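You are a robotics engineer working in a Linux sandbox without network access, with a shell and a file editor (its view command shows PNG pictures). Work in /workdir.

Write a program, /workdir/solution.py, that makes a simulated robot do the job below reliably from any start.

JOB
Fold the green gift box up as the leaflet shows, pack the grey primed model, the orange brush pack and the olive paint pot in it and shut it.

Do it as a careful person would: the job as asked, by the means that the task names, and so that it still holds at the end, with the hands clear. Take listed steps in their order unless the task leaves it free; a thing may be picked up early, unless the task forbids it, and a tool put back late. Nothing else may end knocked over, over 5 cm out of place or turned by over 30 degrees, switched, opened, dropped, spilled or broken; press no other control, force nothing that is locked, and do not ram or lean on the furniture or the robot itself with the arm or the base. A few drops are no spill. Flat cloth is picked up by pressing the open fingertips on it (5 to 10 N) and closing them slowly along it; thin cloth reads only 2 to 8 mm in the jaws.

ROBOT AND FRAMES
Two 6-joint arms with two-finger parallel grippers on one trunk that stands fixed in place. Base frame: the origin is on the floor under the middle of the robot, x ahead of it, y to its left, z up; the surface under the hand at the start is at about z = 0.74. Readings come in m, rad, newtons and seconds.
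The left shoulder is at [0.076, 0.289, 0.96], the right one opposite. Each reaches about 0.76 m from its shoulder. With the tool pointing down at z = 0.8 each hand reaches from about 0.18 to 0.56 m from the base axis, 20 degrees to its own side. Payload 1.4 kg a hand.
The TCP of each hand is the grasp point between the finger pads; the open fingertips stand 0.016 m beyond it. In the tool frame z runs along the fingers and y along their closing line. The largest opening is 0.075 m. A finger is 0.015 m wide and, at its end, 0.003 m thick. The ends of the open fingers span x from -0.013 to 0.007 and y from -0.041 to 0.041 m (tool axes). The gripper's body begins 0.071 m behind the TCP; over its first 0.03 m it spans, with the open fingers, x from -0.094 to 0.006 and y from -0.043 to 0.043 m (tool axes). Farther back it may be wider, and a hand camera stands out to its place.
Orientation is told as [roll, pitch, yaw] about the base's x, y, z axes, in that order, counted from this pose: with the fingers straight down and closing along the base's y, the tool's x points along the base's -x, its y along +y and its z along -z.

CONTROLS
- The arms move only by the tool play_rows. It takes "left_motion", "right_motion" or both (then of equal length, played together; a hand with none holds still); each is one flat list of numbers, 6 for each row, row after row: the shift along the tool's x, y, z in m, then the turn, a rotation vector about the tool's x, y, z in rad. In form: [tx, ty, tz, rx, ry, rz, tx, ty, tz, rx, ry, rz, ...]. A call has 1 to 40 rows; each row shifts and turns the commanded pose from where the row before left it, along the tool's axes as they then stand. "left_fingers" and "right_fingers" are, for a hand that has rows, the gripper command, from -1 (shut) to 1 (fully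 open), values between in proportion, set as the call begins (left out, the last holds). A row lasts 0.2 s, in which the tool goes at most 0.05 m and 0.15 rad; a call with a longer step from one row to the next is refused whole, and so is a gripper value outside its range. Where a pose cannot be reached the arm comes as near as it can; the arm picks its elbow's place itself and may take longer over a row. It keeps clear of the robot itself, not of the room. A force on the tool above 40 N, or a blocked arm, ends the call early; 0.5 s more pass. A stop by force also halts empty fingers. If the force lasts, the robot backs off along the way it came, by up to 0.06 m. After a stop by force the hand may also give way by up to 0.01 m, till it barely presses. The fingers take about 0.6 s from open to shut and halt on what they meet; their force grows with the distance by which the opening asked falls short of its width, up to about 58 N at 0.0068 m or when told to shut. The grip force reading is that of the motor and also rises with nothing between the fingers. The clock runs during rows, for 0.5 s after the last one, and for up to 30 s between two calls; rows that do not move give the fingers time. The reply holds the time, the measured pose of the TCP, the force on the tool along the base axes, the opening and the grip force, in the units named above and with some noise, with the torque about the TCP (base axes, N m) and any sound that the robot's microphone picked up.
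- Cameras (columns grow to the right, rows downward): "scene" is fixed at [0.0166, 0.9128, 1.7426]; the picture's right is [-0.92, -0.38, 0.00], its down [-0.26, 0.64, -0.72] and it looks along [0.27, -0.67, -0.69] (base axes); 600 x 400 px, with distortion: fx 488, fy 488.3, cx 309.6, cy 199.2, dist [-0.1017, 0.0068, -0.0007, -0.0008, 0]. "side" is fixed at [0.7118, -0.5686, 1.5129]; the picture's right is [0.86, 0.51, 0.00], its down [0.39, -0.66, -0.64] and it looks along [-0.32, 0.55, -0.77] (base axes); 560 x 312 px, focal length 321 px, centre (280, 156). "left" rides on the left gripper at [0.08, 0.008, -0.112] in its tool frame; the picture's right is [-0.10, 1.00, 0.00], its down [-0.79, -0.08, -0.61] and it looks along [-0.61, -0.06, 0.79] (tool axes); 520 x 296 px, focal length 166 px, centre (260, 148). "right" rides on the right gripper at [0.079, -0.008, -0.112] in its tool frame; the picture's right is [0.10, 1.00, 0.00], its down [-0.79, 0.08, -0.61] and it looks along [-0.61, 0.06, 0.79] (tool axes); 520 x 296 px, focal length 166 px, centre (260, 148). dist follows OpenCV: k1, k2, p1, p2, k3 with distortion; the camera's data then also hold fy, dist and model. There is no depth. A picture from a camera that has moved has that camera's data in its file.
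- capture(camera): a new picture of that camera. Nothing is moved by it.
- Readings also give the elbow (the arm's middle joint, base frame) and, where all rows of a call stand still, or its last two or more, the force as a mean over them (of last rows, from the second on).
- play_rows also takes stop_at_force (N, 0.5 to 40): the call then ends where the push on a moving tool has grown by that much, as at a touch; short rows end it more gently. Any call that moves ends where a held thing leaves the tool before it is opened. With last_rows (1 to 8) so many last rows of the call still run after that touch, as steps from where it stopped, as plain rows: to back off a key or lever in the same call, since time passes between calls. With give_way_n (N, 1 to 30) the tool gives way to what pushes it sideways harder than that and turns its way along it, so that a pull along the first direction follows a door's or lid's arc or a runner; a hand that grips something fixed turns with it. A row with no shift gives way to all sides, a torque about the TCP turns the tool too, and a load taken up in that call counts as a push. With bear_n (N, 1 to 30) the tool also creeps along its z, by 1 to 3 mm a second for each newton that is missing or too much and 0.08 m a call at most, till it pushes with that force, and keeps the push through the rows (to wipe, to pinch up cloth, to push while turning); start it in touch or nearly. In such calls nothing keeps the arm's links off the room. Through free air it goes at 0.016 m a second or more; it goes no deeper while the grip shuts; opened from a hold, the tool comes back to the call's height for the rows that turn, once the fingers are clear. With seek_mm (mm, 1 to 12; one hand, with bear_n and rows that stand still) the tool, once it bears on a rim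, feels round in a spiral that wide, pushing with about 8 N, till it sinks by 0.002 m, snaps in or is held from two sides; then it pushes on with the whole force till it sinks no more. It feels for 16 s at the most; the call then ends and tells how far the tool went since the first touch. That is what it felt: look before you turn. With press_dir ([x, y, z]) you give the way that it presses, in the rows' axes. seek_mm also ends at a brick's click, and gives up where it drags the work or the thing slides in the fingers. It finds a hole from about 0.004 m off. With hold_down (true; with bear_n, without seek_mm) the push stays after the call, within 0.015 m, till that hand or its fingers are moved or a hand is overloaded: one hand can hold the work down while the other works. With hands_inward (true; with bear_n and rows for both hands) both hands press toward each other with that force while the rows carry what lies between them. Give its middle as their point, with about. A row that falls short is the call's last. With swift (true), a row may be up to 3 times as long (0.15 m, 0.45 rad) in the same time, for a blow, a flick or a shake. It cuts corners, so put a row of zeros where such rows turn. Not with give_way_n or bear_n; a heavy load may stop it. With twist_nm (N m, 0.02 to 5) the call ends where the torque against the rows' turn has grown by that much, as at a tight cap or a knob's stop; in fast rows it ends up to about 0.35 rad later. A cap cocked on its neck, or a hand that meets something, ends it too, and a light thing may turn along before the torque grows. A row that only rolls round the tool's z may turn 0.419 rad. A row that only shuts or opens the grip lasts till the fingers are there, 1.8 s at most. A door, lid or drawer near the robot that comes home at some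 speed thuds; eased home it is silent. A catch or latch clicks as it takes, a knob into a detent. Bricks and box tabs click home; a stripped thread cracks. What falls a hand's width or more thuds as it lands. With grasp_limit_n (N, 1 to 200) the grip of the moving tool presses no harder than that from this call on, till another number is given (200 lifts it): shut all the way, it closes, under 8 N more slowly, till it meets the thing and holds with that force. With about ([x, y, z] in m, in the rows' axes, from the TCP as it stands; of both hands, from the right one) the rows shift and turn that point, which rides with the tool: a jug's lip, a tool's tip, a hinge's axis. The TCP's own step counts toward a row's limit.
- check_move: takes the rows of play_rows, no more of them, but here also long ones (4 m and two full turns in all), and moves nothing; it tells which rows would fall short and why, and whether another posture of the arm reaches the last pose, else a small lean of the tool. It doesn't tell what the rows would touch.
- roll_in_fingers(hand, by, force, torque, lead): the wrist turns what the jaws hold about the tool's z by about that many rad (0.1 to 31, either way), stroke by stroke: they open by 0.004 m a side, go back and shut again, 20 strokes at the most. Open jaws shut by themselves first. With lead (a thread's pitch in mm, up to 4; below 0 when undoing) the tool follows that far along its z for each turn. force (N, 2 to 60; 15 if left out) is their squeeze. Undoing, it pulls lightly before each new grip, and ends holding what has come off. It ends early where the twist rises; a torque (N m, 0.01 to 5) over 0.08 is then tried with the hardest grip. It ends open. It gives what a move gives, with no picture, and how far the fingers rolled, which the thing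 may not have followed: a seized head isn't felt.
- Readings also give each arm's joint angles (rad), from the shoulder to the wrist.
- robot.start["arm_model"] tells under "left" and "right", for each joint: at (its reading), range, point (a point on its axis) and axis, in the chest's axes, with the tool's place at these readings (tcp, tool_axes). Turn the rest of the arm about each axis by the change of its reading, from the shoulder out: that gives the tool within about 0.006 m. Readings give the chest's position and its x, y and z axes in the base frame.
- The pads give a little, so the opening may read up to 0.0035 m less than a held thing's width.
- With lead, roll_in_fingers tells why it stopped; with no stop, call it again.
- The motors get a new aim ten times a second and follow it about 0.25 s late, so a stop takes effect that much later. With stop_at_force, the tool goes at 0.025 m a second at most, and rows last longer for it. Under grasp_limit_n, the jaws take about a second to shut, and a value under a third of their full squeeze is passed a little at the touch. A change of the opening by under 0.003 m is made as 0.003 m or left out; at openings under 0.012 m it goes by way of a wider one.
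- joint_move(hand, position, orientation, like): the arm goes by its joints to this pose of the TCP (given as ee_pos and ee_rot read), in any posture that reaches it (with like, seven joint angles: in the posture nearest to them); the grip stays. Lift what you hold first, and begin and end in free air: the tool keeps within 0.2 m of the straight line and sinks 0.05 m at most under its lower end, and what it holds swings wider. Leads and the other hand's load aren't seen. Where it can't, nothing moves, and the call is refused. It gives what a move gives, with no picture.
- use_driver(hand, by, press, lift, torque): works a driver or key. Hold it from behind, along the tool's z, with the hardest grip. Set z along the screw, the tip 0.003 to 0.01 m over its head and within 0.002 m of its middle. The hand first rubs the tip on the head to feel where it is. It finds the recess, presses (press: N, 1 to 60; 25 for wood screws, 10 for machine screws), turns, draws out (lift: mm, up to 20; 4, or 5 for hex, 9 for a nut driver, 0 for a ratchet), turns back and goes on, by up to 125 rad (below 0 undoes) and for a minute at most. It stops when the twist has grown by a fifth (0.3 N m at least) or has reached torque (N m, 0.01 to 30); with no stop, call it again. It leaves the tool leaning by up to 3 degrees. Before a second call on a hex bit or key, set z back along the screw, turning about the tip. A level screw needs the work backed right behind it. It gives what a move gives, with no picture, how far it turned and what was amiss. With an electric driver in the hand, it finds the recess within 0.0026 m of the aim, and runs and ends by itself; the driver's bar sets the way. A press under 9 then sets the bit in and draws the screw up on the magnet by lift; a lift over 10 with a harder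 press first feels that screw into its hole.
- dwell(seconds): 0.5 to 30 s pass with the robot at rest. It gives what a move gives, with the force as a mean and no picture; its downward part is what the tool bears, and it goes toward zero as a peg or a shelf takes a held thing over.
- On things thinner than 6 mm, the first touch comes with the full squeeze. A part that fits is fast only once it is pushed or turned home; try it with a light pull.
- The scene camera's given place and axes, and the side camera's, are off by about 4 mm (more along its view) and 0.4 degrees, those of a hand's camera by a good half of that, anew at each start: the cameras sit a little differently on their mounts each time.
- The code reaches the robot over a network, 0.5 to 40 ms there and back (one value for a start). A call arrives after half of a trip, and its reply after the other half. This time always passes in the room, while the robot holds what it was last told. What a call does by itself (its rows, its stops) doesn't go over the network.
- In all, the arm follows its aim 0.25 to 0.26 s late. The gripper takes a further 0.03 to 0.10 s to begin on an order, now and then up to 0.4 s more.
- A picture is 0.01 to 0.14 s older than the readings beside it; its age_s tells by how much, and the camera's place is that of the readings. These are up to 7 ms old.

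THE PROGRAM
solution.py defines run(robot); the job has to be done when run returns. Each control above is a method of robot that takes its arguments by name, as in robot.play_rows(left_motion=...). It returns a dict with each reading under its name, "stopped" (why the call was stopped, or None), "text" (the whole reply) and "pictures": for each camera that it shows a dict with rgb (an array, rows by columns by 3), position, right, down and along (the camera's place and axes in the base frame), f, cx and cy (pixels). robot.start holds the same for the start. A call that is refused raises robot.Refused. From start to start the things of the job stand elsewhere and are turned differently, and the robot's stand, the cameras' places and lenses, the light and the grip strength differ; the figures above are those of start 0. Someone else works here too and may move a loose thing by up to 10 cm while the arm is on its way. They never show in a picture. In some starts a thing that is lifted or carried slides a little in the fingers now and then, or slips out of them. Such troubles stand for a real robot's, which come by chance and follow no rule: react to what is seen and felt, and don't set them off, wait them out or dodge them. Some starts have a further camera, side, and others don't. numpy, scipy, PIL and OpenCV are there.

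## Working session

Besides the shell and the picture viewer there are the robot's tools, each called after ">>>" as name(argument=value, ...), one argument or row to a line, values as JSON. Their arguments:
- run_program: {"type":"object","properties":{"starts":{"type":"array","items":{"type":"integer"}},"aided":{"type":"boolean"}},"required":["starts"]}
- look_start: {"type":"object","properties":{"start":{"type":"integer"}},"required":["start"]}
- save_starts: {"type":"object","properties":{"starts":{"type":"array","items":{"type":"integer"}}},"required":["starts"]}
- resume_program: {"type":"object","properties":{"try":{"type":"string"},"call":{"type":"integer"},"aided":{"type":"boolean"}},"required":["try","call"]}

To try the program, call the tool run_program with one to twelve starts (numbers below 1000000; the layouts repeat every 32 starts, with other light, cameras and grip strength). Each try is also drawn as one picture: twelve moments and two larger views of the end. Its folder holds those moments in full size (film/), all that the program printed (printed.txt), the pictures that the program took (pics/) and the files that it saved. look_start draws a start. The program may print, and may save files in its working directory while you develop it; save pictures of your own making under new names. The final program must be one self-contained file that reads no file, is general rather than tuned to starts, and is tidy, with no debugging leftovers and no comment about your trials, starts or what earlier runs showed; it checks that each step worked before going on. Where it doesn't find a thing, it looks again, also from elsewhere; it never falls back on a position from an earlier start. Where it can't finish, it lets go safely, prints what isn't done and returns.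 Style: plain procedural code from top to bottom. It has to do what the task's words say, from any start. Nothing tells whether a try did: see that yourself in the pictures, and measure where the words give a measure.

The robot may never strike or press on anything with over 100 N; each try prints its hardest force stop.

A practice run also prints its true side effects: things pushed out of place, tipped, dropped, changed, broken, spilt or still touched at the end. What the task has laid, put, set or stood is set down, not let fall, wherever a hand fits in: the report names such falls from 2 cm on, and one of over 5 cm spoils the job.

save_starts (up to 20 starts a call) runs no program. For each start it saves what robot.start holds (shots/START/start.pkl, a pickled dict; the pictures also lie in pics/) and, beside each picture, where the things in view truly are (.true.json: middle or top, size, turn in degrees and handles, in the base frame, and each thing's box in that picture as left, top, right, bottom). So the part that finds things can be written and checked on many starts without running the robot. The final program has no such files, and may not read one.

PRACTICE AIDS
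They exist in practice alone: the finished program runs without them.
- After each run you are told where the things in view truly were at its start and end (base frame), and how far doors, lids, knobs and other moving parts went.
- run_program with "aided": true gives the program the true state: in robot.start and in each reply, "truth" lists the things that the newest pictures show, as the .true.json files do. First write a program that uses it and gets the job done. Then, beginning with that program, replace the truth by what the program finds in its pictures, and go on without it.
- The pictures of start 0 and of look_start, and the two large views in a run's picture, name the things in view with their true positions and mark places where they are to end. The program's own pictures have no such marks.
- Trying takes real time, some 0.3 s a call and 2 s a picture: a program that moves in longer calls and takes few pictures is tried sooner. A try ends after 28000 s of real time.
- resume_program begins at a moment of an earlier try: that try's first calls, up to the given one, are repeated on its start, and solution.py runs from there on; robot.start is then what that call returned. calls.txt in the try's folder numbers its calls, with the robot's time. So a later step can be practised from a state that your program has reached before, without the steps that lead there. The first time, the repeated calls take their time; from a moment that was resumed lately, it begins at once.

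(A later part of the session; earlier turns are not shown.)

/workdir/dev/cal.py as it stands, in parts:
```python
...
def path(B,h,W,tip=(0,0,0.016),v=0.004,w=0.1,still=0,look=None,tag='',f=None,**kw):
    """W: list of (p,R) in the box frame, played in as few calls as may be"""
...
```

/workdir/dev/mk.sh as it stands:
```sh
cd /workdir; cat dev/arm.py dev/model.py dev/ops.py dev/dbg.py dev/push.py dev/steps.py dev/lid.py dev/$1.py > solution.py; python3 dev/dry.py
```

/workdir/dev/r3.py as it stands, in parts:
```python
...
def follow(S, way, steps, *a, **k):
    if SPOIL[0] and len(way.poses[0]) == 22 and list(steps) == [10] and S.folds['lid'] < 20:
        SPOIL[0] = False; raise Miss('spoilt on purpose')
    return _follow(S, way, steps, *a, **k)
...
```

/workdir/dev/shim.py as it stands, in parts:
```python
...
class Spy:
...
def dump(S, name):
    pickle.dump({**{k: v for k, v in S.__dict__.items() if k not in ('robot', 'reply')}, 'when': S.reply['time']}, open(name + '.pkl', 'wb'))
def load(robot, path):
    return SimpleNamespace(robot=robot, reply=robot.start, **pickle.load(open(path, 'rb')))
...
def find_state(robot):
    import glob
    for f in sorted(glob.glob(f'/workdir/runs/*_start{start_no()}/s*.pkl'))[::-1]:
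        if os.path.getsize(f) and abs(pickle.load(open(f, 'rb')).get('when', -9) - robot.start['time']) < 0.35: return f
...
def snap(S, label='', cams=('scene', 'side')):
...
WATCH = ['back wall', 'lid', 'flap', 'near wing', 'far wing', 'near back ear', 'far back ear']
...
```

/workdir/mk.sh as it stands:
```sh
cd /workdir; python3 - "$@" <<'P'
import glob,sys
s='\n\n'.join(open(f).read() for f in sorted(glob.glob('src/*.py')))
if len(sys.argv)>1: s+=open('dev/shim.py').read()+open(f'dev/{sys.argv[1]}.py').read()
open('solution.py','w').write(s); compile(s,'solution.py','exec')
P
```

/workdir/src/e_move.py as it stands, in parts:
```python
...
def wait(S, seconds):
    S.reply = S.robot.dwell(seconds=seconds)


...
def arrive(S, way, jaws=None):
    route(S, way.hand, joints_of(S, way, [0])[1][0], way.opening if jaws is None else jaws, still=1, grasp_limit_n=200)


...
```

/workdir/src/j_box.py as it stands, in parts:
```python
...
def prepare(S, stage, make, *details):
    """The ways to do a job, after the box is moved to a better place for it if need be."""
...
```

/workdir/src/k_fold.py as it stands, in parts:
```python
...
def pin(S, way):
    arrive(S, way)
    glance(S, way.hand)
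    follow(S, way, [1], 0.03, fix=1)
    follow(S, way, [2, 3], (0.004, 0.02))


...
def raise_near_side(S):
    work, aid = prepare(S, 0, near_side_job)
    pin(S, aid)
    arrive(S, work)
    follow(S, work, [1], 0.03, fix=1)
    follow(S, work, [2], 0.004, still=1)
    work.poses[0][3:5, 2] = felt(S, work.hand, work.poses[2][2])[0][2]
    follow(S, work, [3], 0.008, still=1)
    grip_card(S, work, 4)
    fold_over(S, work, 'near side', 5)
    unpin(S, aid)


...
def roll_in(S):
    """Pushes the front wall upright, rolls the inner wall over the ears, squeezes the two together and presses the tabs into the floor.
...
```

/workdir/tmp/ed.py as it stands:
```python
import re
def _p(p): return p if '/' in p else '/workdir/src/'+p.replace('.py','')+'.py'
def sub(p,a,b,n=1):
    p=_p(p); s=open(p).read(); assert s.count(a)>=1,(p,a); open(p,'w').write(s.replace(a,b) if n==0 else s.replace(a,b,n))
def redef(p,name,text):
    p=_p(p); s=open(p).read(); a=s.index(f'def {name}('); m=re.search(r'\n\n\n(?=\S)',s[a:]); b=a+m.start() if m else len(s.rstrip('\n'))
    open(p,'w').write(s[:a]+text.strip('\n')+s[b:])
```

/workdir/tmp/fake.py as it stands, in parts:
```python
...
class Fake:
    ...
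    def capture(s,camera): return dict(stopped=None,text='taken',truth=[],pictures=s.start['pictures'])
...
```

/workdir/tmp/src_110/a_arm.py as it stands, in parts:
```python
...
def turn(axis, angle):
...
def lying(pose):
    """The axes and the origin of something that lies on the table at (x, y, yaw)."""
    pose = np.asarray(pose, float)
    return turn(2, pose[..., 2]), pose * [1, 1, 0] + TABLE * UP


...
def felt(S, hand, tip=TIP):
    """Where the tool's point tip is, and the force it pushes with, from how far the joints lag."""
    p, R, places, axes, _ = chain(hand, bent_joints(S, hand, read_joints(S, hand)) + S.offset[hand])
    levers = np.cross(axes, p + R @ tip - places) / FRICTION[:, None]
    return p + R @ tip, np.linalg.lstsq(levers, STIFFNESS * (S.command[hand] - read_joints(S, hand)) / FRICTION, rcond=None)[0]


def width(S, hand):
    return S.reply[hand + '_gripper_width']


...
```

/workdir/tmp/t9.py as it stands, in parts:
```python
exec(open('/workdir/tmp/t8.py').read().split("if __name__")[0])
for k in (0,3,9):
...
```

>>> resume_program(
  try="111_start8",
  call=150,
  aided=true,
)

```text
start 8: the program ran to its end; ended at 313 s after 28 calls; force stops 0; side effects: gift inner is still touched; gift left side is still touched; picture: runs/114_start8/film.png
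truly, at the start (base frame, m): green gift box middle [0.514, 0.098, 0.741], turned 15.0 degrees; grey primed model middle [0.717, -0.205, 0.757], turned -115.0 degrees; green gift box inside top [0.514, 0.099, 0.743], turned 15.0 degrees; orange brush pack middle [0.448, -0.133, 0.75], turned 1.0 degrees; olive paint pot middle [0.573, -0.126, 0.756], turned -100.0 degrees; green gift box left side middle [0.402, 0.067, 0.741], turned to 0.0 degrees (shut 90.0, open 0.0); green gift box left back ear middle [0.376, 0.164, 0.741], turned to 0.0 degrees (shut 90.0, open 0.0); green gift box left front ear middle [0.429, -0.032, 0.741], turned to -0.0 degrees (shut 90.0, open 0.0); green gift box left lid wing middle [0.359, 0.263, 0.741], turned to 0.0 degrees (shut 90.0, open 0.0); green gift box back wall middle [0.487, 0.195, 0.741], turned to -0.0 degrees (shut 90.0, open 0.0); blue box lid middle [0.536, -0.595, 0.757], turned -90.0 degrees; green gift box front wall middle [0.541, 0.0, 0.741], turned to -0.0 degrees (shut 90.0, open 0.0); green gift box lid middle [0.462, 0.288, 0.741], turned to 0.0 degrees (shut 90.0, open 0.0); green gift box wall top middle [0.548, -0.027, 0.741], turned to -0.0 degrees (shut 90.0, open 0.0); green gift box inner wall middle [0.555, -0.053, 0.741], turned to 0.0 degrees (shut 90.0, open 0.0); green gift box right side middle [0.626, 0.128, 0.741], turned to 0.0 degrees (shut 90.0, open 0.0)
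truly, at the end (base frame, m): green gift box middle [0.461, 0.13, 0.742], turned 39.0 degrees; grey primed model middle [0.491, -0.267, 0.757], turned -126.0 degrees; green gift box inside top [0.46, 0.131, 0.743], turned 39.0 degrees; orange brush pack middle [0.441, -0.375, 0.75], turned 1.0 degrees; olive paint pot middle [0.401, -0.297, 0.756], turned -130.0 degrees; green gift box left side middle [0.373, 0.057, 0.75], turned to 21.0 degrees (shut 90.0, open 0.0); green gift box inner wall middle [0.561, 0.009, 0.741], turned to 0.0 degrees (shut 90.0, open 0.0); green gift box wall top middle [0.543, 0.03, 0.741], turned to -0.0 degrees (shut 90.0, open 0.0); green gift box front wall middle [0.526, 0.052, 0.741], turned to -0.0 degrees (shut 90.0, open 0.0); green gift box left front ear middle [0.438, -0.022, 0.75], turned to 0.0 degrees (shut 90.0, open 0.0); green gift box left back ear middle [0.309, 0.135, 0.75], turned to -0.0 degrees (shut 90.0, open 0.0); green gift box right front ear middle [0.604, 0.115, 0.764], turned to 0.0 degrees (shut 90.0, open 0.0); green gift box back wall middle [0.397, 0.208, 0.742], turned to -0.0 degrees (shut 90.0, open 0.0); green gift box right side middle [0.539, 0.194, 0.764], turned to 67.6 degrees (shut 90.0, open 0.0); green gift box left lid wing middle [0.253, 0.218, 0.742], turned to 0.0 degrees (shut 90.0, open 0.0); green gift box lid middle [0.336, 0.282, 0.741], turned to 0.0 degrees (shut 90.0, open 0.0)
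truly, parts that move: green gift box left side turns from 90 (shut) to 0 (open) degrees: 0 at the start, 0 to 21 on the way, 21 at the end; green gift box left back ear turns from 90 (shut) to 0 (open) degrees: 0 at the start, 0 to 0 on the way, -0 at the end; green gift box left front ear turns from 90 (shut) to 0 (open) degrees: -0 at the start, -0 to -0 on the way, 0 at the end; green gift box left lid wing turns from 90 (shut) to 0 (open) degrees: 0 at the start, 0 to 0 on the way, 0 at the end; green gift box back wall turns from 90 (shut) to 0 (open) degrees: -0 at the start, -0 to -0 on the way, -0 at the end; green gift box front wall turns from 90 (shut) to 0 (open) degrees: -0 at the start, -0 to 0.3 on the way, -0 at the end; green gift box lid turns from 90 (shut) to 0 (open) degrees: 0 at the start, 0 to 0 on the way, 0 at the end; green gift box wall top turns from 90 (shut) to 0 (open) degrees: -0 at the start, -0 to 0.1 on the way, -0 at the end
hover [-153.3  -24.7    8.9] [-0.1 -0.1 -0.6] [-1.  3. -1.] 10.3
0 [-153.9  -23.3    3.4] [ 1.6 -2.2 -5.6] [-4.  3.  8.] 10.3
0.125 [-151.7  -23.     3.4] [ 2.7 -2.9 -6.9] [-3.  0.  7.] 10.3
0.25 [-151.1  -23.2    3.2] [ 4.3 -3.9 -8.3] [-7. -1.  8.] 10.3
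0.375 [-150.5  -23.2    3.1] [ 5.7 -4.7 -8.6] [-9. -2.  9.] 10.3
0.5 [-135.7  -21.2    3.4] [ 2.8 -1.9 -4.1] [-3.  3.  4.] 11.4
0.625 [-134.5  -21.2    3.2] [ 4.2 -2.9 -5.8] [-4. -2.  5.] 11.7
0.75 [-131.9  -22.2    3.5] [ 4.8 -2.9 -5.9] [-4. -4.  3.] 14.4
0.875 [-127.8  -23.5    3.1] [ 4.7 -2.1 -5. ] [-6. -3.  4.] 18.2
1.0 [-125.1  -23.7    3.2] [ 5.3 -2.1 -4.8] [-4. -2.  4.] 21.0
```

```bash
cd /workdir && python3 - <<'EOF'
import sys; sys.path.insert(0,'/workdir/tmp')
from ed import *
sub('k_fold',"""    work.poses[0][3:5, 2] = felt(S, work.hand, work.poses[2][2])[0][2]
    follow(S, work, [3], 0.008, still=1)""","""    work.poses[0][2:5, 2] = felt(S, work.hand, work.poses[2][2])[0][2]
    follow(S, work, [2, 3], 0.008, still=1)""")
EOF
grep -v "stops so far" runs/111_start16/log.txt | awk '/## 6/{f=1} f{print}' | cut -c1-170 | head -24; ls runs/111_start16/*.pkl | tr '\n' ' '
```

```text
980s ## 6 lock_front call 449 real 1050
980s roll_in
980s   prepare r27:0.80 l83:0.80
984s   glance 93/125 [-0.7 -3.1 -0.2]
1038s   look box 0.394 0.035 -6 off [ 0.9 -7.5 -0.9] NS=92 FS=88 NF=80(88) FF=90(86) NB=89 FB=88 FW=49 WT=34(49) IW=78(62) NW=0(19)
1038s roll_in
1038s   best_place 0.35 [ 0.37   0.02  -0.207]
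1058s   prepare r26:0.61 l103:0.59
1060s   glance 115/136 [ 0.8 -2.5  0.2]
1114s   look box 0.393 0.035 -6 off [ 1.  -6.5 -1.3] NS=93 FS=88 NF=96(88) FF=90(86) NB=88 FB=87 FW=52 WT=82(49) IW=25(65) NW=0(19)
1114s roll_in
1120s   prepare r6:0.79 l230:0.80
1123s   glance 109/175 [-0.  -2.5  0.1]
  >> play_rows 1148.7 stopped in row 6 (right hand): the force on the tool passed its limit at 40 N (the readings are from after the stop); the commanded pose is now the 
1149s !! Miss stopped in row 6 (right hand): the force on the tool passed its limit at 40 N (the readings are from after the stop); the commanded pose is now the measured
1149s let_go
1172s   look box 0.394 0.032 -6 off [ 0.8 -7.9 -1.1] NS=93 FS=88 NF=91(88) FF=90(84) NB=89 FB=87 FW=42 WT=93(47) IW=14(64) NW=0(19)
1172s roll_in
1172s   prepare r27:0.80 l83:0.80
1176s   glance 91/114 [ 0.1 -1.4 -0. ]
1255s !! GiveUp the box was lost from sight ['look:1285']
runs/111_start16/end.pkl runs/111_start16/s0002.pkl runs/111_start16/s0026.pkl runs/111_start16/s0081.pkl runs/111_start16/s0125.pkl runs/111_start16/s0183.pkl runs/111_start16/s0265.pkl runs/111_start16/s0283.pkl runs/111_start16/s0301.pkl runs/111_start16/s0335.pkl runs/111_start16/s0356.pkl runs/111_start16/s0377.pkl runs/111_start16/s0398.pkl runs/111_start16/s0438.pkl runs/111_start16/s0449.pkl runs/111_start16/stage0.pkl runs/111_start16/stage1.pkl runs/111_start16/stage2.pkl runs/111_start16/stage3.pkl runs/111_start16/stage4.pkl runs/111_start16/stage5.pkl runs/111_start16/stage6.pkl 
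```

```bash
cd /workdir && cat > dev/r4.py <<'EOF'
WATCH[:] = ['front wall', 'wall top', 'inner wall', 'near front ear', 'far front ear']
_follow = follow
def follow(S, way, steps, *a, **k):
    _follow(S, way, steps, *a, **k)
    if len(way.poses[0]) == 22 and list(steps)[-1] >= 10: snap(S, f'{list(steps)[-1]} w{width(S, way.hand) * 1e3:.1f} {S.sounds}', ('left', 'scene'))
def run(robot):
    robot = Spy(robot); S = load(robot, find_state(robot)); S.tried = []
    roll_in(S)
    print(''.join(l for l in open('log.txt') if 'stops so' not in l)[-2500:])
EOF
./mk.sh r4; cat src/i_items.py
```

```text
# ---------------------------------------------------------------- handling the items

GENTLE = 10
ASIDE = -0.215


def item_ways(S, name):
    """Ways to take an item across its width, with the jaws opened generously or just enough. Steps: near, at, lifted, over the box's rim."""
    (long, wide, _), pose, sets = ITEMS[name].size, S.items[name], []
    lines, tilts = (range(0, 180, 15), [0]) if long == wide else ([0], (0, -9, 9, -16, 16))
    line, flip, lean, tilt = grid(np.radians(lines), (1, -1), np.radians(range(-54, 55, 9)), tilts)
    axes, height = turn(2, pose[2] + np.pi / 2 + line), 0.006 + 0.007 * np.abs(np.sin(lean)) + wide / 2 * np.abs(sin(tilt))
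    origin = lying(pose)[1] + axes[..., 1] * 0.008 * np.tan(lean)[:, None] + UP * height[:, None]
    for spare in (0.022, 0.012):
        ways = make_ways(S, SIDE, [(origin, axes)] * 4, [step(0, 25, back=40), step(0, 0), step(0, 25), step(0, 64)], flip, lean,
                         0.5 * np.abs(lean) + np.abs(tilt) / 40 + 0.3 * (spare < 0.02), wide + spare, tilt)
        ways.box = pose
        sets.append(keep_off_card(S, ways, [0, 1], opening=ways.opening))
    return sets


def transfer(S, name, goals):
    """The score, the way and the goal that best take an item from where it lies to one of the goals, each given with its cost."""
    things = item_spheres(S, name) + [b - [0, 0, 0, 0.002] for b in packed_spheres(S)]
    things, best, top = [b - [0, 0, 0, 0.004] for b in things], (0, None, None), -9
    for ways in item_ways(S, name):
        grips = options(S, [ways], ways.box, things)[:60]
        chosen = [way.index for way in grips]
        for goal, cost in goals if grips else ():
            there = SimpleNamespace(hands={way.hand for way in grips}, box=goal, poses=moved([a[chosen] for a in ways.poses], ways.box, goal), states=ways.states,
                                    opening=ITEMS[name].size[1] + 0.008, room=np.ones(len(grips)), cost=np.zeros(len(grips)))
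            for end in options(S, [keep_off_card(S, there, [1], opening=there.opening, margin=-0.002)], goal, things):
                way, score = grips[end.index], min(end.score, grips[end.index].score)
                if end.hand == way.hand and score - way.cost - cost > top:
                    best, top = (score, way, goal), score - way.cost - cost
    return best


def places_aside(S, name):
    """Free places on the table to the right of where the box is folded, each with its cost."""
    poses = np.stack(grid(np.arange(S.edge + 0.04, 0.6, 0.02), np.arange(-0.46, 0, 0.02), np.radians(range(-180, 180, 30))), 1)
    own = shape_of(name, (0, 0, 0))
    b = np.dstack([carried(own[:, :3] - TABLE * UP, poses), np.tile(own[:, 3], (len(poses), 1))])
    card = spheres(card_points(S.box, S.folds), 0)
    room = np.min([gap(b, np.concatenate([card, *item_spheres(S, name)])), wall_gap(S, b), (b[..., 0] - b[..., 3]).min(1) - S.edge + 0.01], 0)
    cost = 8 * np.maximum(0.04 - room, 0) + 5 * np.maximum((b[..., 1] + b[..., 3]).max(1) - ASIDE + 0.01, 0) + 0.3 * length(poses[:, :2] - S.items[name][:2])
    cost += 0.05 * np.abs(wrap(poses[:, 2] - S.items[name][2])) + 2 * np.maximum(length(poses[:, :2] - shoulder('right')[:2]) - 0.44, 0)
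    order = np.argsort(np.where(room > 0.012, cost, 9))
    return [(poses[k], cost[k]) for k in np.r_[order[:8], order[8:400:25]] if room[k] > 0.012]


def places_in_box(S, name):
    """The model goes along the back wall, the brush pack along the front wall, and the pot beside the pack."""
    if name == 'model':
        spots = [(-s * BARREL / 2, y, 90 - 90 * s, 0.033 - y) for y in (0.031, 0.026) for s in (1, -1)]
    elif name == 'brush pack':
        spots = [(-0.021 * s, -0.028, yaw, 0) for s in (1, -1) for yaw in (0, 180)]
    else:
        spots = [(-0.055 * np.sign(S.packed['brush pack'][0]), -0.026, yaw, 0) for yaw in range(0, 360, 20)]
    return [(from_box(S, (x, y, np.radians(yaw))), 30 * cost) for x, y, yaw, cost in spots]


def sight_item(S, hand, name, span):
    """Finds an item from close by, near where it was thought to be; gives how far off it was (m, with its turn)."""
    old, (pose, quality) = S.items[name], find_item(S, [take_view(S, hand)], name, S.items[name], (span, span))
    if quality < np.interp(length(pose[:2] - old[:2]), (0.008, 0.03), (0.32, 0.5)):
        del S.items[name]
        raise Miss(f'the {name} is not where it was')
    if name != 'model':
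        pose[2] = old[2] + (name == 'brush pack') * wrap(2 * (pose[2] - old[2])) / 2
    S.items[name] = pose
    return length(pose[:2] - old[:2]) + 0.05 * abs(wrap(pose[2] - old[2]))


def rake(S, name):
    """Draws an item that is too far off to be taken toward the robot, with the fingertips set down behind it."""
    pose, sets = S.items[name], []
    for hand in SIDE:
        heading, lean = grid(np.arctan2(*(pose[:2] - shoulder(hand)[:2])[::-1]) + np.radians([0, -15, 15]), np.radians([30, 36, 42, 48]))
        axes, body = turn(2, heading - np.pi / 2), shape_of(name, pose)[:8]
        beyond = (axes[..., 1] @ (body[:, :3] - lying(pose)[1]).T).max(1) + body[0, 3] + 0.012
        places = [(lying(pose)[1] + axes[..., 1] * (beyond - d)[:, None], axes) for d in (-0.008, -0.008, 0.02, 0.085, 0.07)]
        steps = [step(0, 65), step(0, 11), step(0, 9), step(0, 9, along=-1.5), step(0, 65)]
        sets.append(make_ways(S, [hand], places, steps, -np.ones(len(lean)), lean, lean / 2, 0.025))
    for way in options(S, sets, S.box, item_spheres(S, name))[:1]:
        make_room(S, way)
        arrive(S, way)
        if sight_item(S, way.hand, name, 0.11) < 0.012:
            follow(S, way, [1], 0.012, fix=1)
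            follow(S, way, [2, 3, 4], 0.01)
            S.items[name] = pose - 0.06 * np.r_[(way.poses[0][0] - way.poses[0][4])[:2], 0] / 0.078
            sight_item(S, way.hand, name, 0.05)
        return
    raise GiveUp(f'the {name} is out of reach')


def set_down(S, name, way, load, boxed):
    """Carries a held item to the place way.at, lowers it till it stands, and lets go."""
    hand = way.hand
    route(S, hand, joints_of(S, way, [2 + boxed])[1][0], load=load)
    follow(S, way, [2 + boxed], fix=2)
    if width(S, hand) < 0.012:
        raise Miss(f'the {name} slipped out')
    if boxed:
        glance(S, hand)
    rest = joints_of(S, way, [2 + boxed, 2, 1])[1]
    play(S, {hand: S.command[hand] + rest[1:] - rest[0]}, (0.012, 0.006), still=1)
    play(S, {hand: [S.command[hand]]}, still=3, jaws=width(S, hand) + 0.01)
    S.items[name] = way.at
    play(S, {hand: S.command[hand] + rest[1::-1] - rest[2]}, 0.012)
    follow(S, way, [3], 0.015)


def carry_item(S, name, way, goal, boxed):
    """Takes an item and sets it down at goal, or back in its place if the way there is barred."""
    hand, way.at = way.hand, S.items[name]
    make_room(S, way)
    arrive(S, way)
    if sight_item(S, hand, name, 0.11) > 0.02:
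        return
    way.at = S.items[name]
    follow(S, way, [0], 0.012, fix=1)
    if sight_item(S, hand, name, 0.02) > 0.01:
        return
    way.at = origin = S.items.pop(name)
    follow(S, way, [1], 0.012, fix=1)
    play(S, {hand: [S.command[hand]]}, still=6, jaws=0, grasp_limit_n=GENTLE)
    if not 0.014 < width(S, hand) < ITEMS[name].size[1] + 0.008:
        raise Miss(f'the {name} is not between the fingers')
    (p, R), body = forward(hand, joints_of(S, way, [1])[0][0] + S.offset[hand]), shape_of(name, origin)
    load = np.c_[(body[:, :3] - p) @ R, body[:, 3]]
    follow(S, way, [2], 0.012)
    way.at = goal
    try:
        set_down(S, name, way, load, boxed)
    except Miss:
        if name in S.items or width(S, hand) < 0.012:
            raise
        settle(S)
        way.at = origin
        set_down(S, name, way, load, False)
    sight_item(S, hand, name, 0.02)


def in_the_way(S, name):
    if name not in S.items:
        seek_item(S, name)
    b = shape_of(name, S.items[name])
    return (b[:, 1] + b[:, 3]).max() > ASIDE + 0.02


def set_aside(S, names):
    """Sets the first of these items that can be taken down out of the way."""
    plans = [(*transfer(S, name, places_aside(S, name)), name) for name in names]
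    score, way, goal, name = max(plans, key=lambda plan: min(plan[0], 0.4))
    if score > 0.2:
        carry_item(S, name, way, goal, False)
    else:
        rake(S, max(names, key=lambda name: S.items[name][0]))


def is_packed(S, name):
    if name not in S.items and name not in S.packed:
        seek_item(S, name)
    if name in S.items:
        local = np.r_[(S.items[name] - S.box)[:2] @ turn(2, S.box[2])[:2, :2], S.items[name][2] - S.box[2]]
        body = shape_of(name, local)
        if (np.abs(body[:, :2]) + 0.85 * body[:, 3:] < [0.083, 0.064]).all():
            S.packed[name] = local
            del S.items[name]
    return name in S.packed


def pack(S, name):
    score, way, goal = transfer(S, name, places_in_box(S, name))
    if score > 0.1:
        carry_item(S, name, way, goal, True)
    else:
        set_aside(S, [name])
```

>>> resume_program(
  try="111_start16",
  call=449,
  aided=true,
)

```text
start 16: the program ran to its end; ended at 1033 s after 40 calls; force stops 2, the hardest at 40 N; side effects: none; picture: runs/115_start16/film.png
truly, at the start (base frame, m): green gift box middle [0.415, 0.201, 0.741], turned 1.0 degrees; grey primed model middle [0.441, -0.044, 0.757], turned 165.0 degrees; green gift box inside top [0.415, 0.202, 0.743], turned 1.0 degrees; orange brush pack middle [0.454, -0.16, 0.75], turned -162.0 degrees; olive paint pot middle [0.298, -0.052, 0.756], turned 106.0 degrees; blue box lid middle [0.386, -0.495, 0.757], turned -90.0 degrees; green gift box left front ear middle [0.301, 0.096, 0.741], turned to -0.0 degrees (shut 90.0, open 0.0); green gift box left side middle [0.299, 0.198, 0.741], turned to 0.0 degrees (shut 90.0, open 0.0); green gift box front wall middle [0.417, 0.099, 0.741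], turned to -0.0 degrees (shut 90.0, open 0.0); green gift box wall top middle [0.417, 0.072, 0.741], turned to -0.0 degrees (shut 90.0, open 0.0); green gift box inner wall middle [0.418, 0.044, 0.741], turned to -0.0 degrees (shut 90.0, open 0.0); green gift box left back ear middle [0.297, 0.299, 0.741], turned to 0.0 degrees (shut 90.0, open 0.0); green gift box back wall middle [0.413, 0.302, 0.741], turned to -0.0 degrees (shut 90.0, open 0.0); green gift box right front ear middle [0.533, 0.101, 0.741], turned to -0.0 degrees (shut 90.0, open 0.0); green gift box left lid wing middle [0.305, 0.399, 0.741], turned to 0.0 degrees (shut 90.0, open 0.0); green gift box right side middle [0.531, 0.203, 0.741], turned to 0.0 degrees (shut 90.0, open 0.0)
truly, at the end (base frame, m): green gift box middle [0.393, 0.042, 0.742], turned -5.0 degrees; grey primed model middle [0.441, -0.278, 0.757], turned 150.0 degrees; green gift box inside top [0.393, 0.044, 0.743], turned -5.0 degrees; orange brush pack middle [0.335, -0.252, 0.75], turned -149.0 degrees; olive paint pot middle [0.258, -0.331, 0.756], turned 105.0 degrees; green gift box inner wall middle [0.385, -0.041, 0.793], turned to 62.5 degrees (shut 90.0, open 0.0); green gift box wall top middle [0.383, -0.064, 0.783], turned to 49.8 degrees (shut 90.0, open 0.0); green gift box left back ear middle [0.336, 0.121, 0.765], turned to 89.2 degrees (shut 90.0, open 0.0); green gift box right back ear middle [0.464, 0.11, 0.767], turned to 88.0 degrees (shut 90.0, open 0.0); green gift box back wall middle [0.402, 0.143, 0.742], turned to 0.0 degrees (shut 90.0, open 0.0); green gift box front wall middle [0.385, -0.05, 0.761], turned to 50.6 degrees (shut 90.0, open 0.0); green gift box right front ear middle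 [0.449, -0.038, 0.767], turned to 86.2 degrees (shut 90.0, open 0.0); green gift box left front ear middle [0.325, -0.026, 0.765], turned to 88.3 degrees (shut 90.0, open 0.0); green gift box left side middle [0.302, 0.05, 0.766], turned to 91.3 degrees (shut 90.0, open 0.0); green gift box right side middle [0.484, 0.034, 0.766], turned to 88.7 degrees (shut 90.0, open 0.0); green gift box lid middle [0.41, 0.239, 0.742], turned to -0.0 degrees (shut 90.0, open 0.0)
truly, parts that move: green gift box left front ear turns from 90 (shut) to 0 (open) degrees: -0 at the start, -71.2 to 130.2 on the way, 88.3 at the end; green gift box left side turns from 90 (shut) to 0 (open) degrees: 0 at the start, 0 to 160.3 on the way, 91.3 at the end; green gift box front wall turns from 90 (shut) to 0 (open) degrees: -0 at the start, -5.5 to 90.5 on the way, 50.6 at the end; green gift box wall top turns from 90 (shut) to 0 (open) degrees: -0 at the start, -0.2 to 85.8 on the way, 49.8 at the end; green gift box inner wall turns from 90 (shut) to 0 (open) degrees: -0 at the start, -4.7 to 110.6 on the way, 62.5 at the end; green gift box left back ear turns from 90 (shut) to 0 (open) degrees: 0 at the start, -71.6 to 149.5 on the way, 89.2 at the end; green gift box back wall turns from 90 (shut) to 0 (open) degrees: -0 at the start, -2.2 to 5.4 on the way, 0 at the end; green gift box right front ear turns from 90 (shut) to 0 (open) degrees: -0 at the start, -28.3 to 130.9 on the way, 86.2 at the end
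980s roll_in
980s   prepare r27:0.80 l83:0.80
983s   glance 94/125 [-0.6 -3.  -0.2]
1011s 10 w55.1  box 0.393 0.045 0.741 -5 FW89 WT85 IW79 NF90 FF90 l [-2 37 10] f[  0.5  -3.3 -19.2] r [ 17 -88   6] f[-0.7 -4.5 -0.5]
1016s 11 w8.8  box 0.393 0.042 0.741 -5 FW90 WT70 IW111 NF90 FF90 l [-2 35 10] f[  0.4  -2.9 -19. ] r [ 14 -78  10] f[-0.1  0.2 -1.4]
1018s 14 w8.8  box 0.393 0.042 0.741 -5 FW90 WT70 IW110 NF90 FF90 l [-2 35 10] f[  0.4  -2.9 -19. ] r [ 13 -78  10] f[-0.1  0.6 -0.9]
1021s 15 w19.7  box 0.393 0.043 0.741 -5 FW52 WT50 IW63 NF88 FF86 l [-2 40 10] f[  0.4  -2.9 -19.1] r [ 11 -75  62] f[0.2 0.2 0.8]
1023s 16 w0.0  box 0.393 0.043 0.741 -5 FW52 WT50 IW62 NF88 FF86 l [-2 40 10] f[  0.4  -2.9 -19.1] r [ 13 -71  64] f[-0.2  0.3 -1. ]
1025s 17 w0.0  box 0.393 0.043 0.741 -5 FW51 WT53 IW69 NF88 FF88 l [-2 40 10] f[  0.4  -2.9 -19.1] r [ 13 -73  50] f[ -0.1   0.3 -11.3]
1027s 18 w0.0  box 0.393 0.042 0.741 -5 FW51 WT53 IW69 NF88 FF88 l [-2 40 10] f[  0.4  -2.9 -19. ] r [ 13 -73  50] f[ -0.1   0.1 -20.2]
1028s 19 w0.0  box 0.393 0.042 0.741 -5 FW51 WT53 IW69 NF88 FF88 l [-2 40 10] f[  0.4  -2.9 -19. ] r [ 12 -74  49] f[ -0.1  -0.  -29. ]
1031s 21 w0.0  box 0.393 0.042 0.741 -5 FW51 WT50 IW62 NF88 FF86 l [-2 40 10] f[  0.4  -2.9 -19.1] r [ 13 -73  89] f[0.1 0.1 0.8]
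```

```bash
cd /workdir && for r in 110_start0 110_start2 110_start6 111_start10 111_start12 111_start13 111_start17 111_start19; do echo "== $r"; n=$(grep -n -m1 click runs/$r/readings.txt | cut -d: -f1); sed -n "$((n-7)),$((n))p" runs/$r/readings.txt | sed -E 's/play_rows//; s/\.//g; s/  +/ /g; s/\[ /[/g' | sed -E 's/ l \[.* r \[/ [/' | cut -c1-70 | awk '{printf "%s | ", $0} END{print ""}' | sed -E 's/[0-9]+ [0-9]+ \[/[/g'; done
```

```text
== 110_start0
[402 -25 770] F[-0 -1 1] w190  | [401 -26 767] F[1 -0 20] w170  | [402 -28 770] F[-1 -2 2] w90  | [402 -27 772] F[-1 -1 0] w200  | [401 -29 821] F[-0 0 -1] w200  | [401 -27 822] F[0 1 0] w00  | [400 -24 821] F[2 2 -0] w00  | [399 -27 808] F[1 0 10] w00 click, click | 
== 110_start2
[397 -23 772] F[1 -1 1] w89  | [397 -24 768] F[1 2 19] w89  | [397 -22 772] F[6 3 -1] w89  | [396 -22 772] F[0 -1 -1] w200  | [395 -22 823] F[0 -0 -1] w200  | [398 -18 826] F[-2 0 1] w00  | [397 -17 823] F[-6 -5 0] w00  | [395 -20 808] F[1 -1 10] w00 click, click | 
== 110_start6
[421 -19 768] F[-0 -0 0] w90  | [422 -19 764] F[2 1 18] w90  | [421 -19 769] F[-2 -3 -4] w90  | [422 -18 771] F[-2 -0 0] w198  | [421 -19 821] F[0 1 -1] w198  | [421 -15 823] F[-1 -1 -0] w00  | [420 -13 823] F[-1 -1 1] w00  | [421 -15 807] F[2 1 9] w00 click, click | 
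== 111_start10
[354 -50 768] F[2 2 -0] w88  | [354 -51 768] F[-0 1 -1] w88  | [352 -53 768] F[-2 -0 0] w196  | [357 -52 820] F[4 3 -1] w196  | [356 -50 820] F[0 -1 -0] w00  | [356 -48 821] F[-3 -4 0] w00  | [352 -53 808] F[-0 -1 11] w00  | [351 -53 807] F[0 0 23] w00 click, click | 
== 111_start12
[392 -69 761] F[2 5 -1] w557  | [391 -58 767] F[1 -1 0] w87  | [391 -58 767] F[-1 -2 -1] w86  | [392 -57 769] F[-1 -1 0] w196  | [390 -59 822] F[-1 0 -1] w196  | [391 -56 824] F[-0 -1 -0] w00  | [391 -56 824] F[-1 0 0] w00  | [390 -59 810] F[0 1 13] w00 click, click | 
== 111_start13
[377 -49 760] F[1 6 -0] w559  | [376 -41 764] F[-1 -2 0] w86  | [376 -41 764] F[2 -0 0] w86  | [373 -41 765] F[0 -1 -1] w197  | [369 -43 819] F[0 0 -0] w197  | [370 -40 822] F[-2 -1 -1] w00  | [370 -39 821] F[-2 -2 0] w00  | [373 -39 808] F[1 0 13] w00 click, click | 
== 111_start17
[412 -55 760] F[4 6 0] w561  | [412 -47 764] F[-1 -2 0] w89  | [412 -47 764] F[-0 -1 -0] w89  | [413 -46 765] F[-0 -2 -0] w198  | [411 -47 819] F[0 -0 -2] w198  | [412 -45 820] F[-1 -1 0] w00  | [412 -45 820] F[0 -0 0] w00  | [412 -47 809] F[2 0 12] w00 click, click | 
== 111_start19
[458 -47 762] F[0 0 2] w331  | [458 -60 762] F[2 1 1] w87  | [457 -60 762] F[-1 0 0] w87  | [456 -61 762] F[-1 -1 0] w198  | [457 -59 819] F[3 2 -0] w198  | [460 -57 823] F[-2 -1 1] w00  | [458 -58 819] F[3 0 -0] w00  | [458 -59 807] F[5 1 14] w00 click, click | 
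```

View /workdir/runs/115_start16/snaps.png

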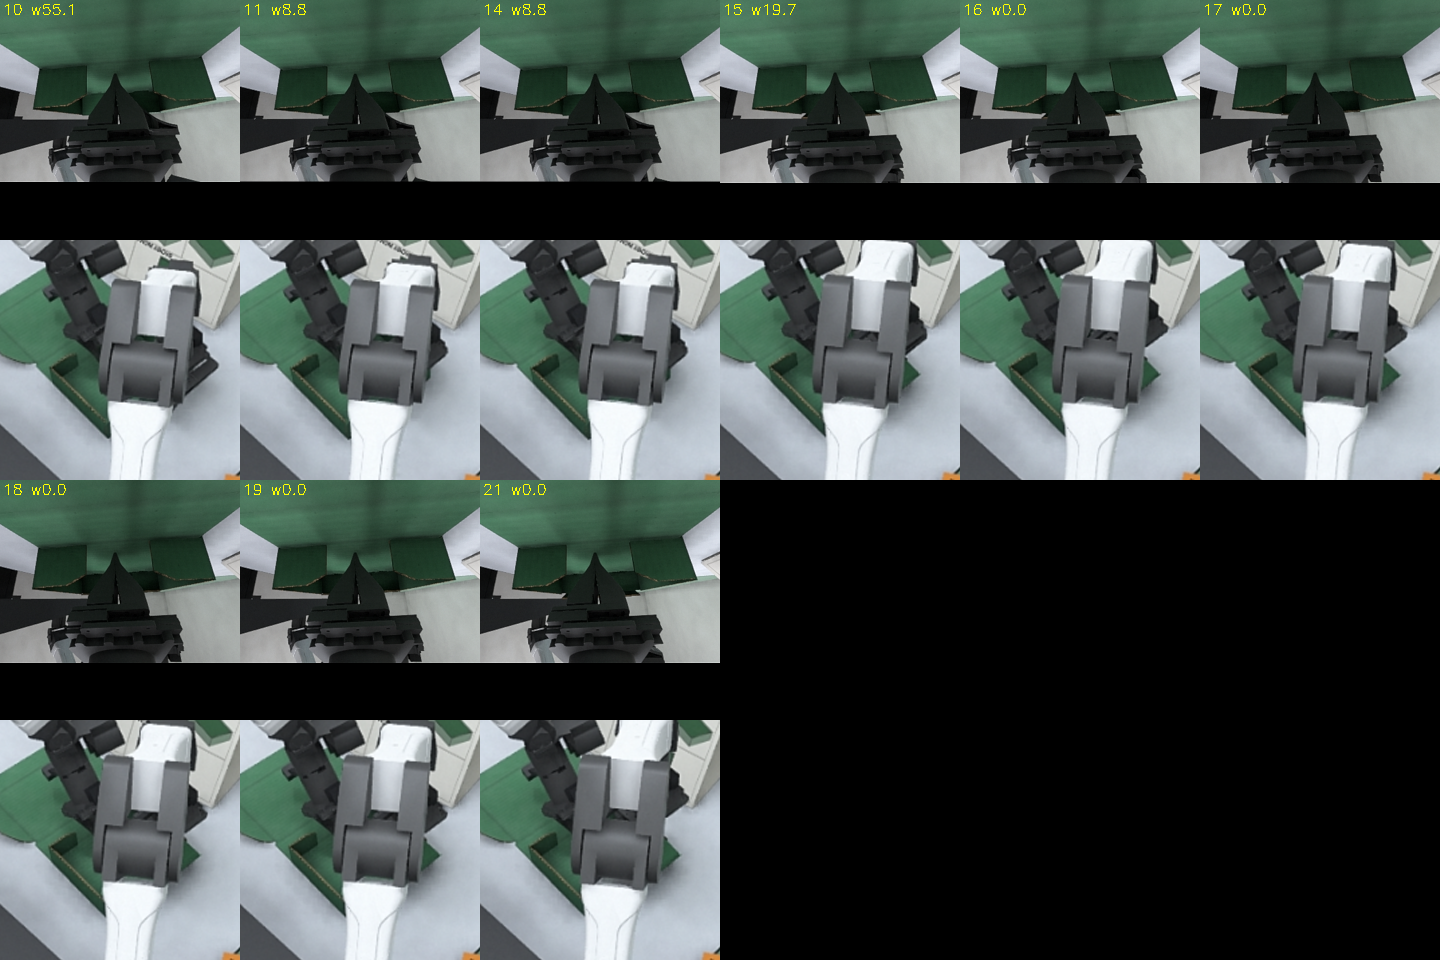

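```bash
cd /workdir && cat > dev/r4.py <<'EOF'
def tell(S, t, hand='right'):
    p, f = felt(S, hand); M = turn(2, S.box[2]); keep = S.reply
    for c in ('scene', 'side', hand):
        try: S.robot.capture(camera=c)
        except Exception: pass
    T = S.robot.truth
    print(t, ((p - lying(S.box)[1]) @ M * 1e3).round(1), (f @ M).round(0), f'w{width(S, hand) * 1e3:.1f}', [T[n]['now'] for n in ('front wall', 'wall top', 'inner wall')], S.sounds)
def run(robot):
    robot = Spy(robot); S = load(robot, find_state(robot)); S.tried = []
    work, aid = prepare(S, 1, roll_job)
    pin(S, aid); arrive(S, work)
    follow(S, work, [1, 2]); follow(S, work, range(3, 9), 0.01); wait(S, 10); S.sounds = ''
    follow(S, work, [9], 0.008, still=2); follow(S, work, [10], 0.012, still=1)
    follow(S, work, [11], 0.006, jaws=0, grasp_limit_n=24, still=12); tell(S, 'squeezed'); print('call', robot.n); dump(S, 'squeezed')
    def go(up, push, **k):
        way = SimpleNamespace(**work.__dict__); way.poses = [a.copy() for a in work.poses]; way.poses[0][12, 2] += (up - 13) / 1000; way.poses[3][12] = [0, 0, -push]
        follow(S, way, [12], 0.008, still=3, **k); tell(S, f'{up} {push} {k}')
    go(13, 0, jaws=0.013); go(30, 0); go(30, 0, jaws=0, grasp_limit_n=10); go(30, 0); go(22, 14); go(16, 22); go(14, 28); go(14, 2); go(14, 0, jaws=0.02); go(63, 0)
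EOF
./mk.sh r4
```

```text
(no output)
```

>>> resume_program(
  try="111_start16",
  call=449,
  aided=true,
)

```text
start 16: the program ran to its end; ended at 1036 s after 55 calls; force stops 0; side effects: gift is still touched; picture: runs/116_start16/film.png
truly, at the start (base frame, m): green gift box middle [0.415, 0.201, 0.741], turned 1.0 degrees; grey primed model middle [0.441, -0.044, 0.757], turned 165.0 degrees; green gift box inside top [0.415, 0.202, 0.743], turned 1.0 degrees; orange brush pack middle [0.454, -0.16, 0.75], turned -162.0 degrees; olive paint pot middle [0.298, -0.052, 0.756], turned 106.0 degrees; blue box lid middle [0.386, -0.495, 0.757], turned -90.0 degrees; green gift box left front ear middle [0.301, 0.096, 0.741], turned to -0.0 degrees (shut 90.0, open 0.0); green gift box left side middle [0.299, 0.198, 0.741], turned to 0.0 degrees (shut 90.0, open 0.0); green gift box front wall middle [0.417, 0.099, 0.741], turned to -0.0 degrees (shut 90.0, open 0.0); green gift box wall top middle [0.417, 0.072, 0.741], turned to -0.0 degrees (shut 90.0, open 0.0); green gift box inner wall middle [0.418, 0.044, 0.741], turned to -0.0 degrees (shut 90.0, open 0.0); green gift box left back ear middle [0.297, 0.299, 0.741], turned to 0.0 degrees (shut 90.0, open 0.0); green gift box back wall middle [0.413, 0.302, 0.741], turned to -0.0 degrees (shut 90.0, open 0.0); green gift box right front ear middle [0.533, 0.101, 0.741], turned to -0.0 degrees (shut 90.0, open 0.0); green gift box left lid wing middle [0.305, 0.399, 0.741], turned to 0.0 degrees (shut 90.0, open 0.0); green gift box right side middle [0.531, 0.203, 0.741], turned to 0.0 degrees (shut 90.0, open 0.0)
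truly, at the end (base frame, m): green gift box middle [0.393, 0.042, 0.741], turned -5.0 degrees; grey primed model middle [0.441, -0.278, 0.757], turned 150.0 degrees; green gift box inside top [0.393, 0.043, 0.743], turned -5.0 degrees; orange brush pack middle [0.335, -0.252, 0.75], turned -149.0 degrees; olive paint pot middle [0.258, -0.331, 0.756], turned 105.0 degrees; green gift box wall top middle [0.386, -0.032, 0.792], turned to 72.5 degrees (shut 90.0, open 0.0); green gift box inner wall middle [0.387, -0.028, 0.768], turned to 106.3 degrees (shut 90.0, open 0.0); green gift box back wall middle [0.402, 0.142, 0.742], turned to 0.0 degrees (shut 90.0, open 0.0); green gift box front wall middle [0.386, -0.035, 0.766], turned to 89.7 degrees (shut 90.0, open 0.0); green gift box left back ear middle [0.336, 0.12, 0.765], turned to 89.3 degrees (shut 90.0, open 0.0); green gift box right back ear middle [0.463, 0.11, 0.766], turned to 88.0 degrees (shut 90.0, open 0.0); green gift box right front ear middle [0.449, -0.037, 0.766], turned to 89.6 degrees (shut 90.0, open 0.0); green gift box left front ear middle [0.325, -0.026, 0.765], turned to 89.6 degrees (shut 90.0, open 0.0); green gift box left side middle [0.302, 0.05, 0.766], turned to 91.3 degrees (shut 90.0, open 0.0); green gift box right side middle [0.484, 0.034, 0.766], turned to 89.7 degrees (shut 90.0, open 0.0); green gift box lid middle [0.41, 0.238, 0.742], turned to -0.0 degrees (shut 90.0, open 0.0)
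truly, parts that move: green gift box left front ear turns from 90 (shut) to 0 (open) degrees: -0 at the start, -0 to 90 on the way, 89.6 at the end; green gift box left side turns from 90 (shut) to 0 (open) degrees: 0 at the start, 0 to 91.3 on the way, 91.3 at the end; green gift box front wall turns from 90 (shut) to 0 (open) degrees: -0 at the start, -0 to 90.5 on the way, 89.7 at the end; green gift box wall top turns from 90 (shut) to 0 (open) degrees: -0 at the start, -0 to 86.1 on the way, 72.5 at the end; green gift box inner wall turns from 90 (shut) to 0 (open) degrees: -0 at the start, -0 to 110.4 on the way, 106.3 at the end; green gift box left back ear turns from 90 (shut) to 0 (open) degrees: 0 at the start, 0 to 89.3 on the way, 89.3 at the end; green gift box back wall turns from 90 (shut) to 0 (open) degrees: -0 at the start, -0 to -0 on the way, 0 at the end; green gift box right front ear turns from 90 (shut) to 0 (open) degrees: -0 at the start, -0 to 90 on the way, 89.6 at the end
squeezed [ 13.  -78.5  10.4] [-0.  0. -2.] w8.5 [90.2, 69.7, 110.4] 
call 15
13 0 {'jaws': 0.013} [ 12.8 -77.5  10.2] [0. 0. 1.] w12.9 [89.6, 69.8, 105.6] 
30 0 {} [ 11.9 -78.1  19.4] [0. 0. 4.] w12.9 [89.4, 69.7, 103.8] 
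30 0 {'jaws': 0, 'grasp_limit_n': 10} [ 12.1 -78.5  19.8] [-0.  0.  4.] w10.2 [89.8, 69.6, 108.3] 
30 0 {} [ 12.1 -78.6  19.8] [-0.  0.  4.] w10.2 [89.8, 69.6, 108.3] 
22 14 {} [ 13.1 -78.   16.1] [ -0.   0. -12.] w10.5 [89.8, 69.6, 108.5] 
16 22 {} [ 14.4 -78.6   1. ] [ -1.  -0. -16.] w9.5 [90.4, 71.2, 108.6] 
14 28 {} [ 14.3 -78.    1. ] [ -0.  -0. -23.] w9.5 [90.5, 71.3, 108.5] 
14 2 {} [ 12.6 -79.9   1.1] [-0. -0.  3.] w9.2 [89.9, 72.5, 107.7] 
14 0 {'jaws': 0.02} [ 13.5 -76.   13. ] [0. 0. 0.] w20.1 [89.7, 72.5, 106.3] 
63 0 {} [ 12.3 -76.   61. ] [0. 0. 1.] w20.1 [89.7, 72.5, 106.3]
```

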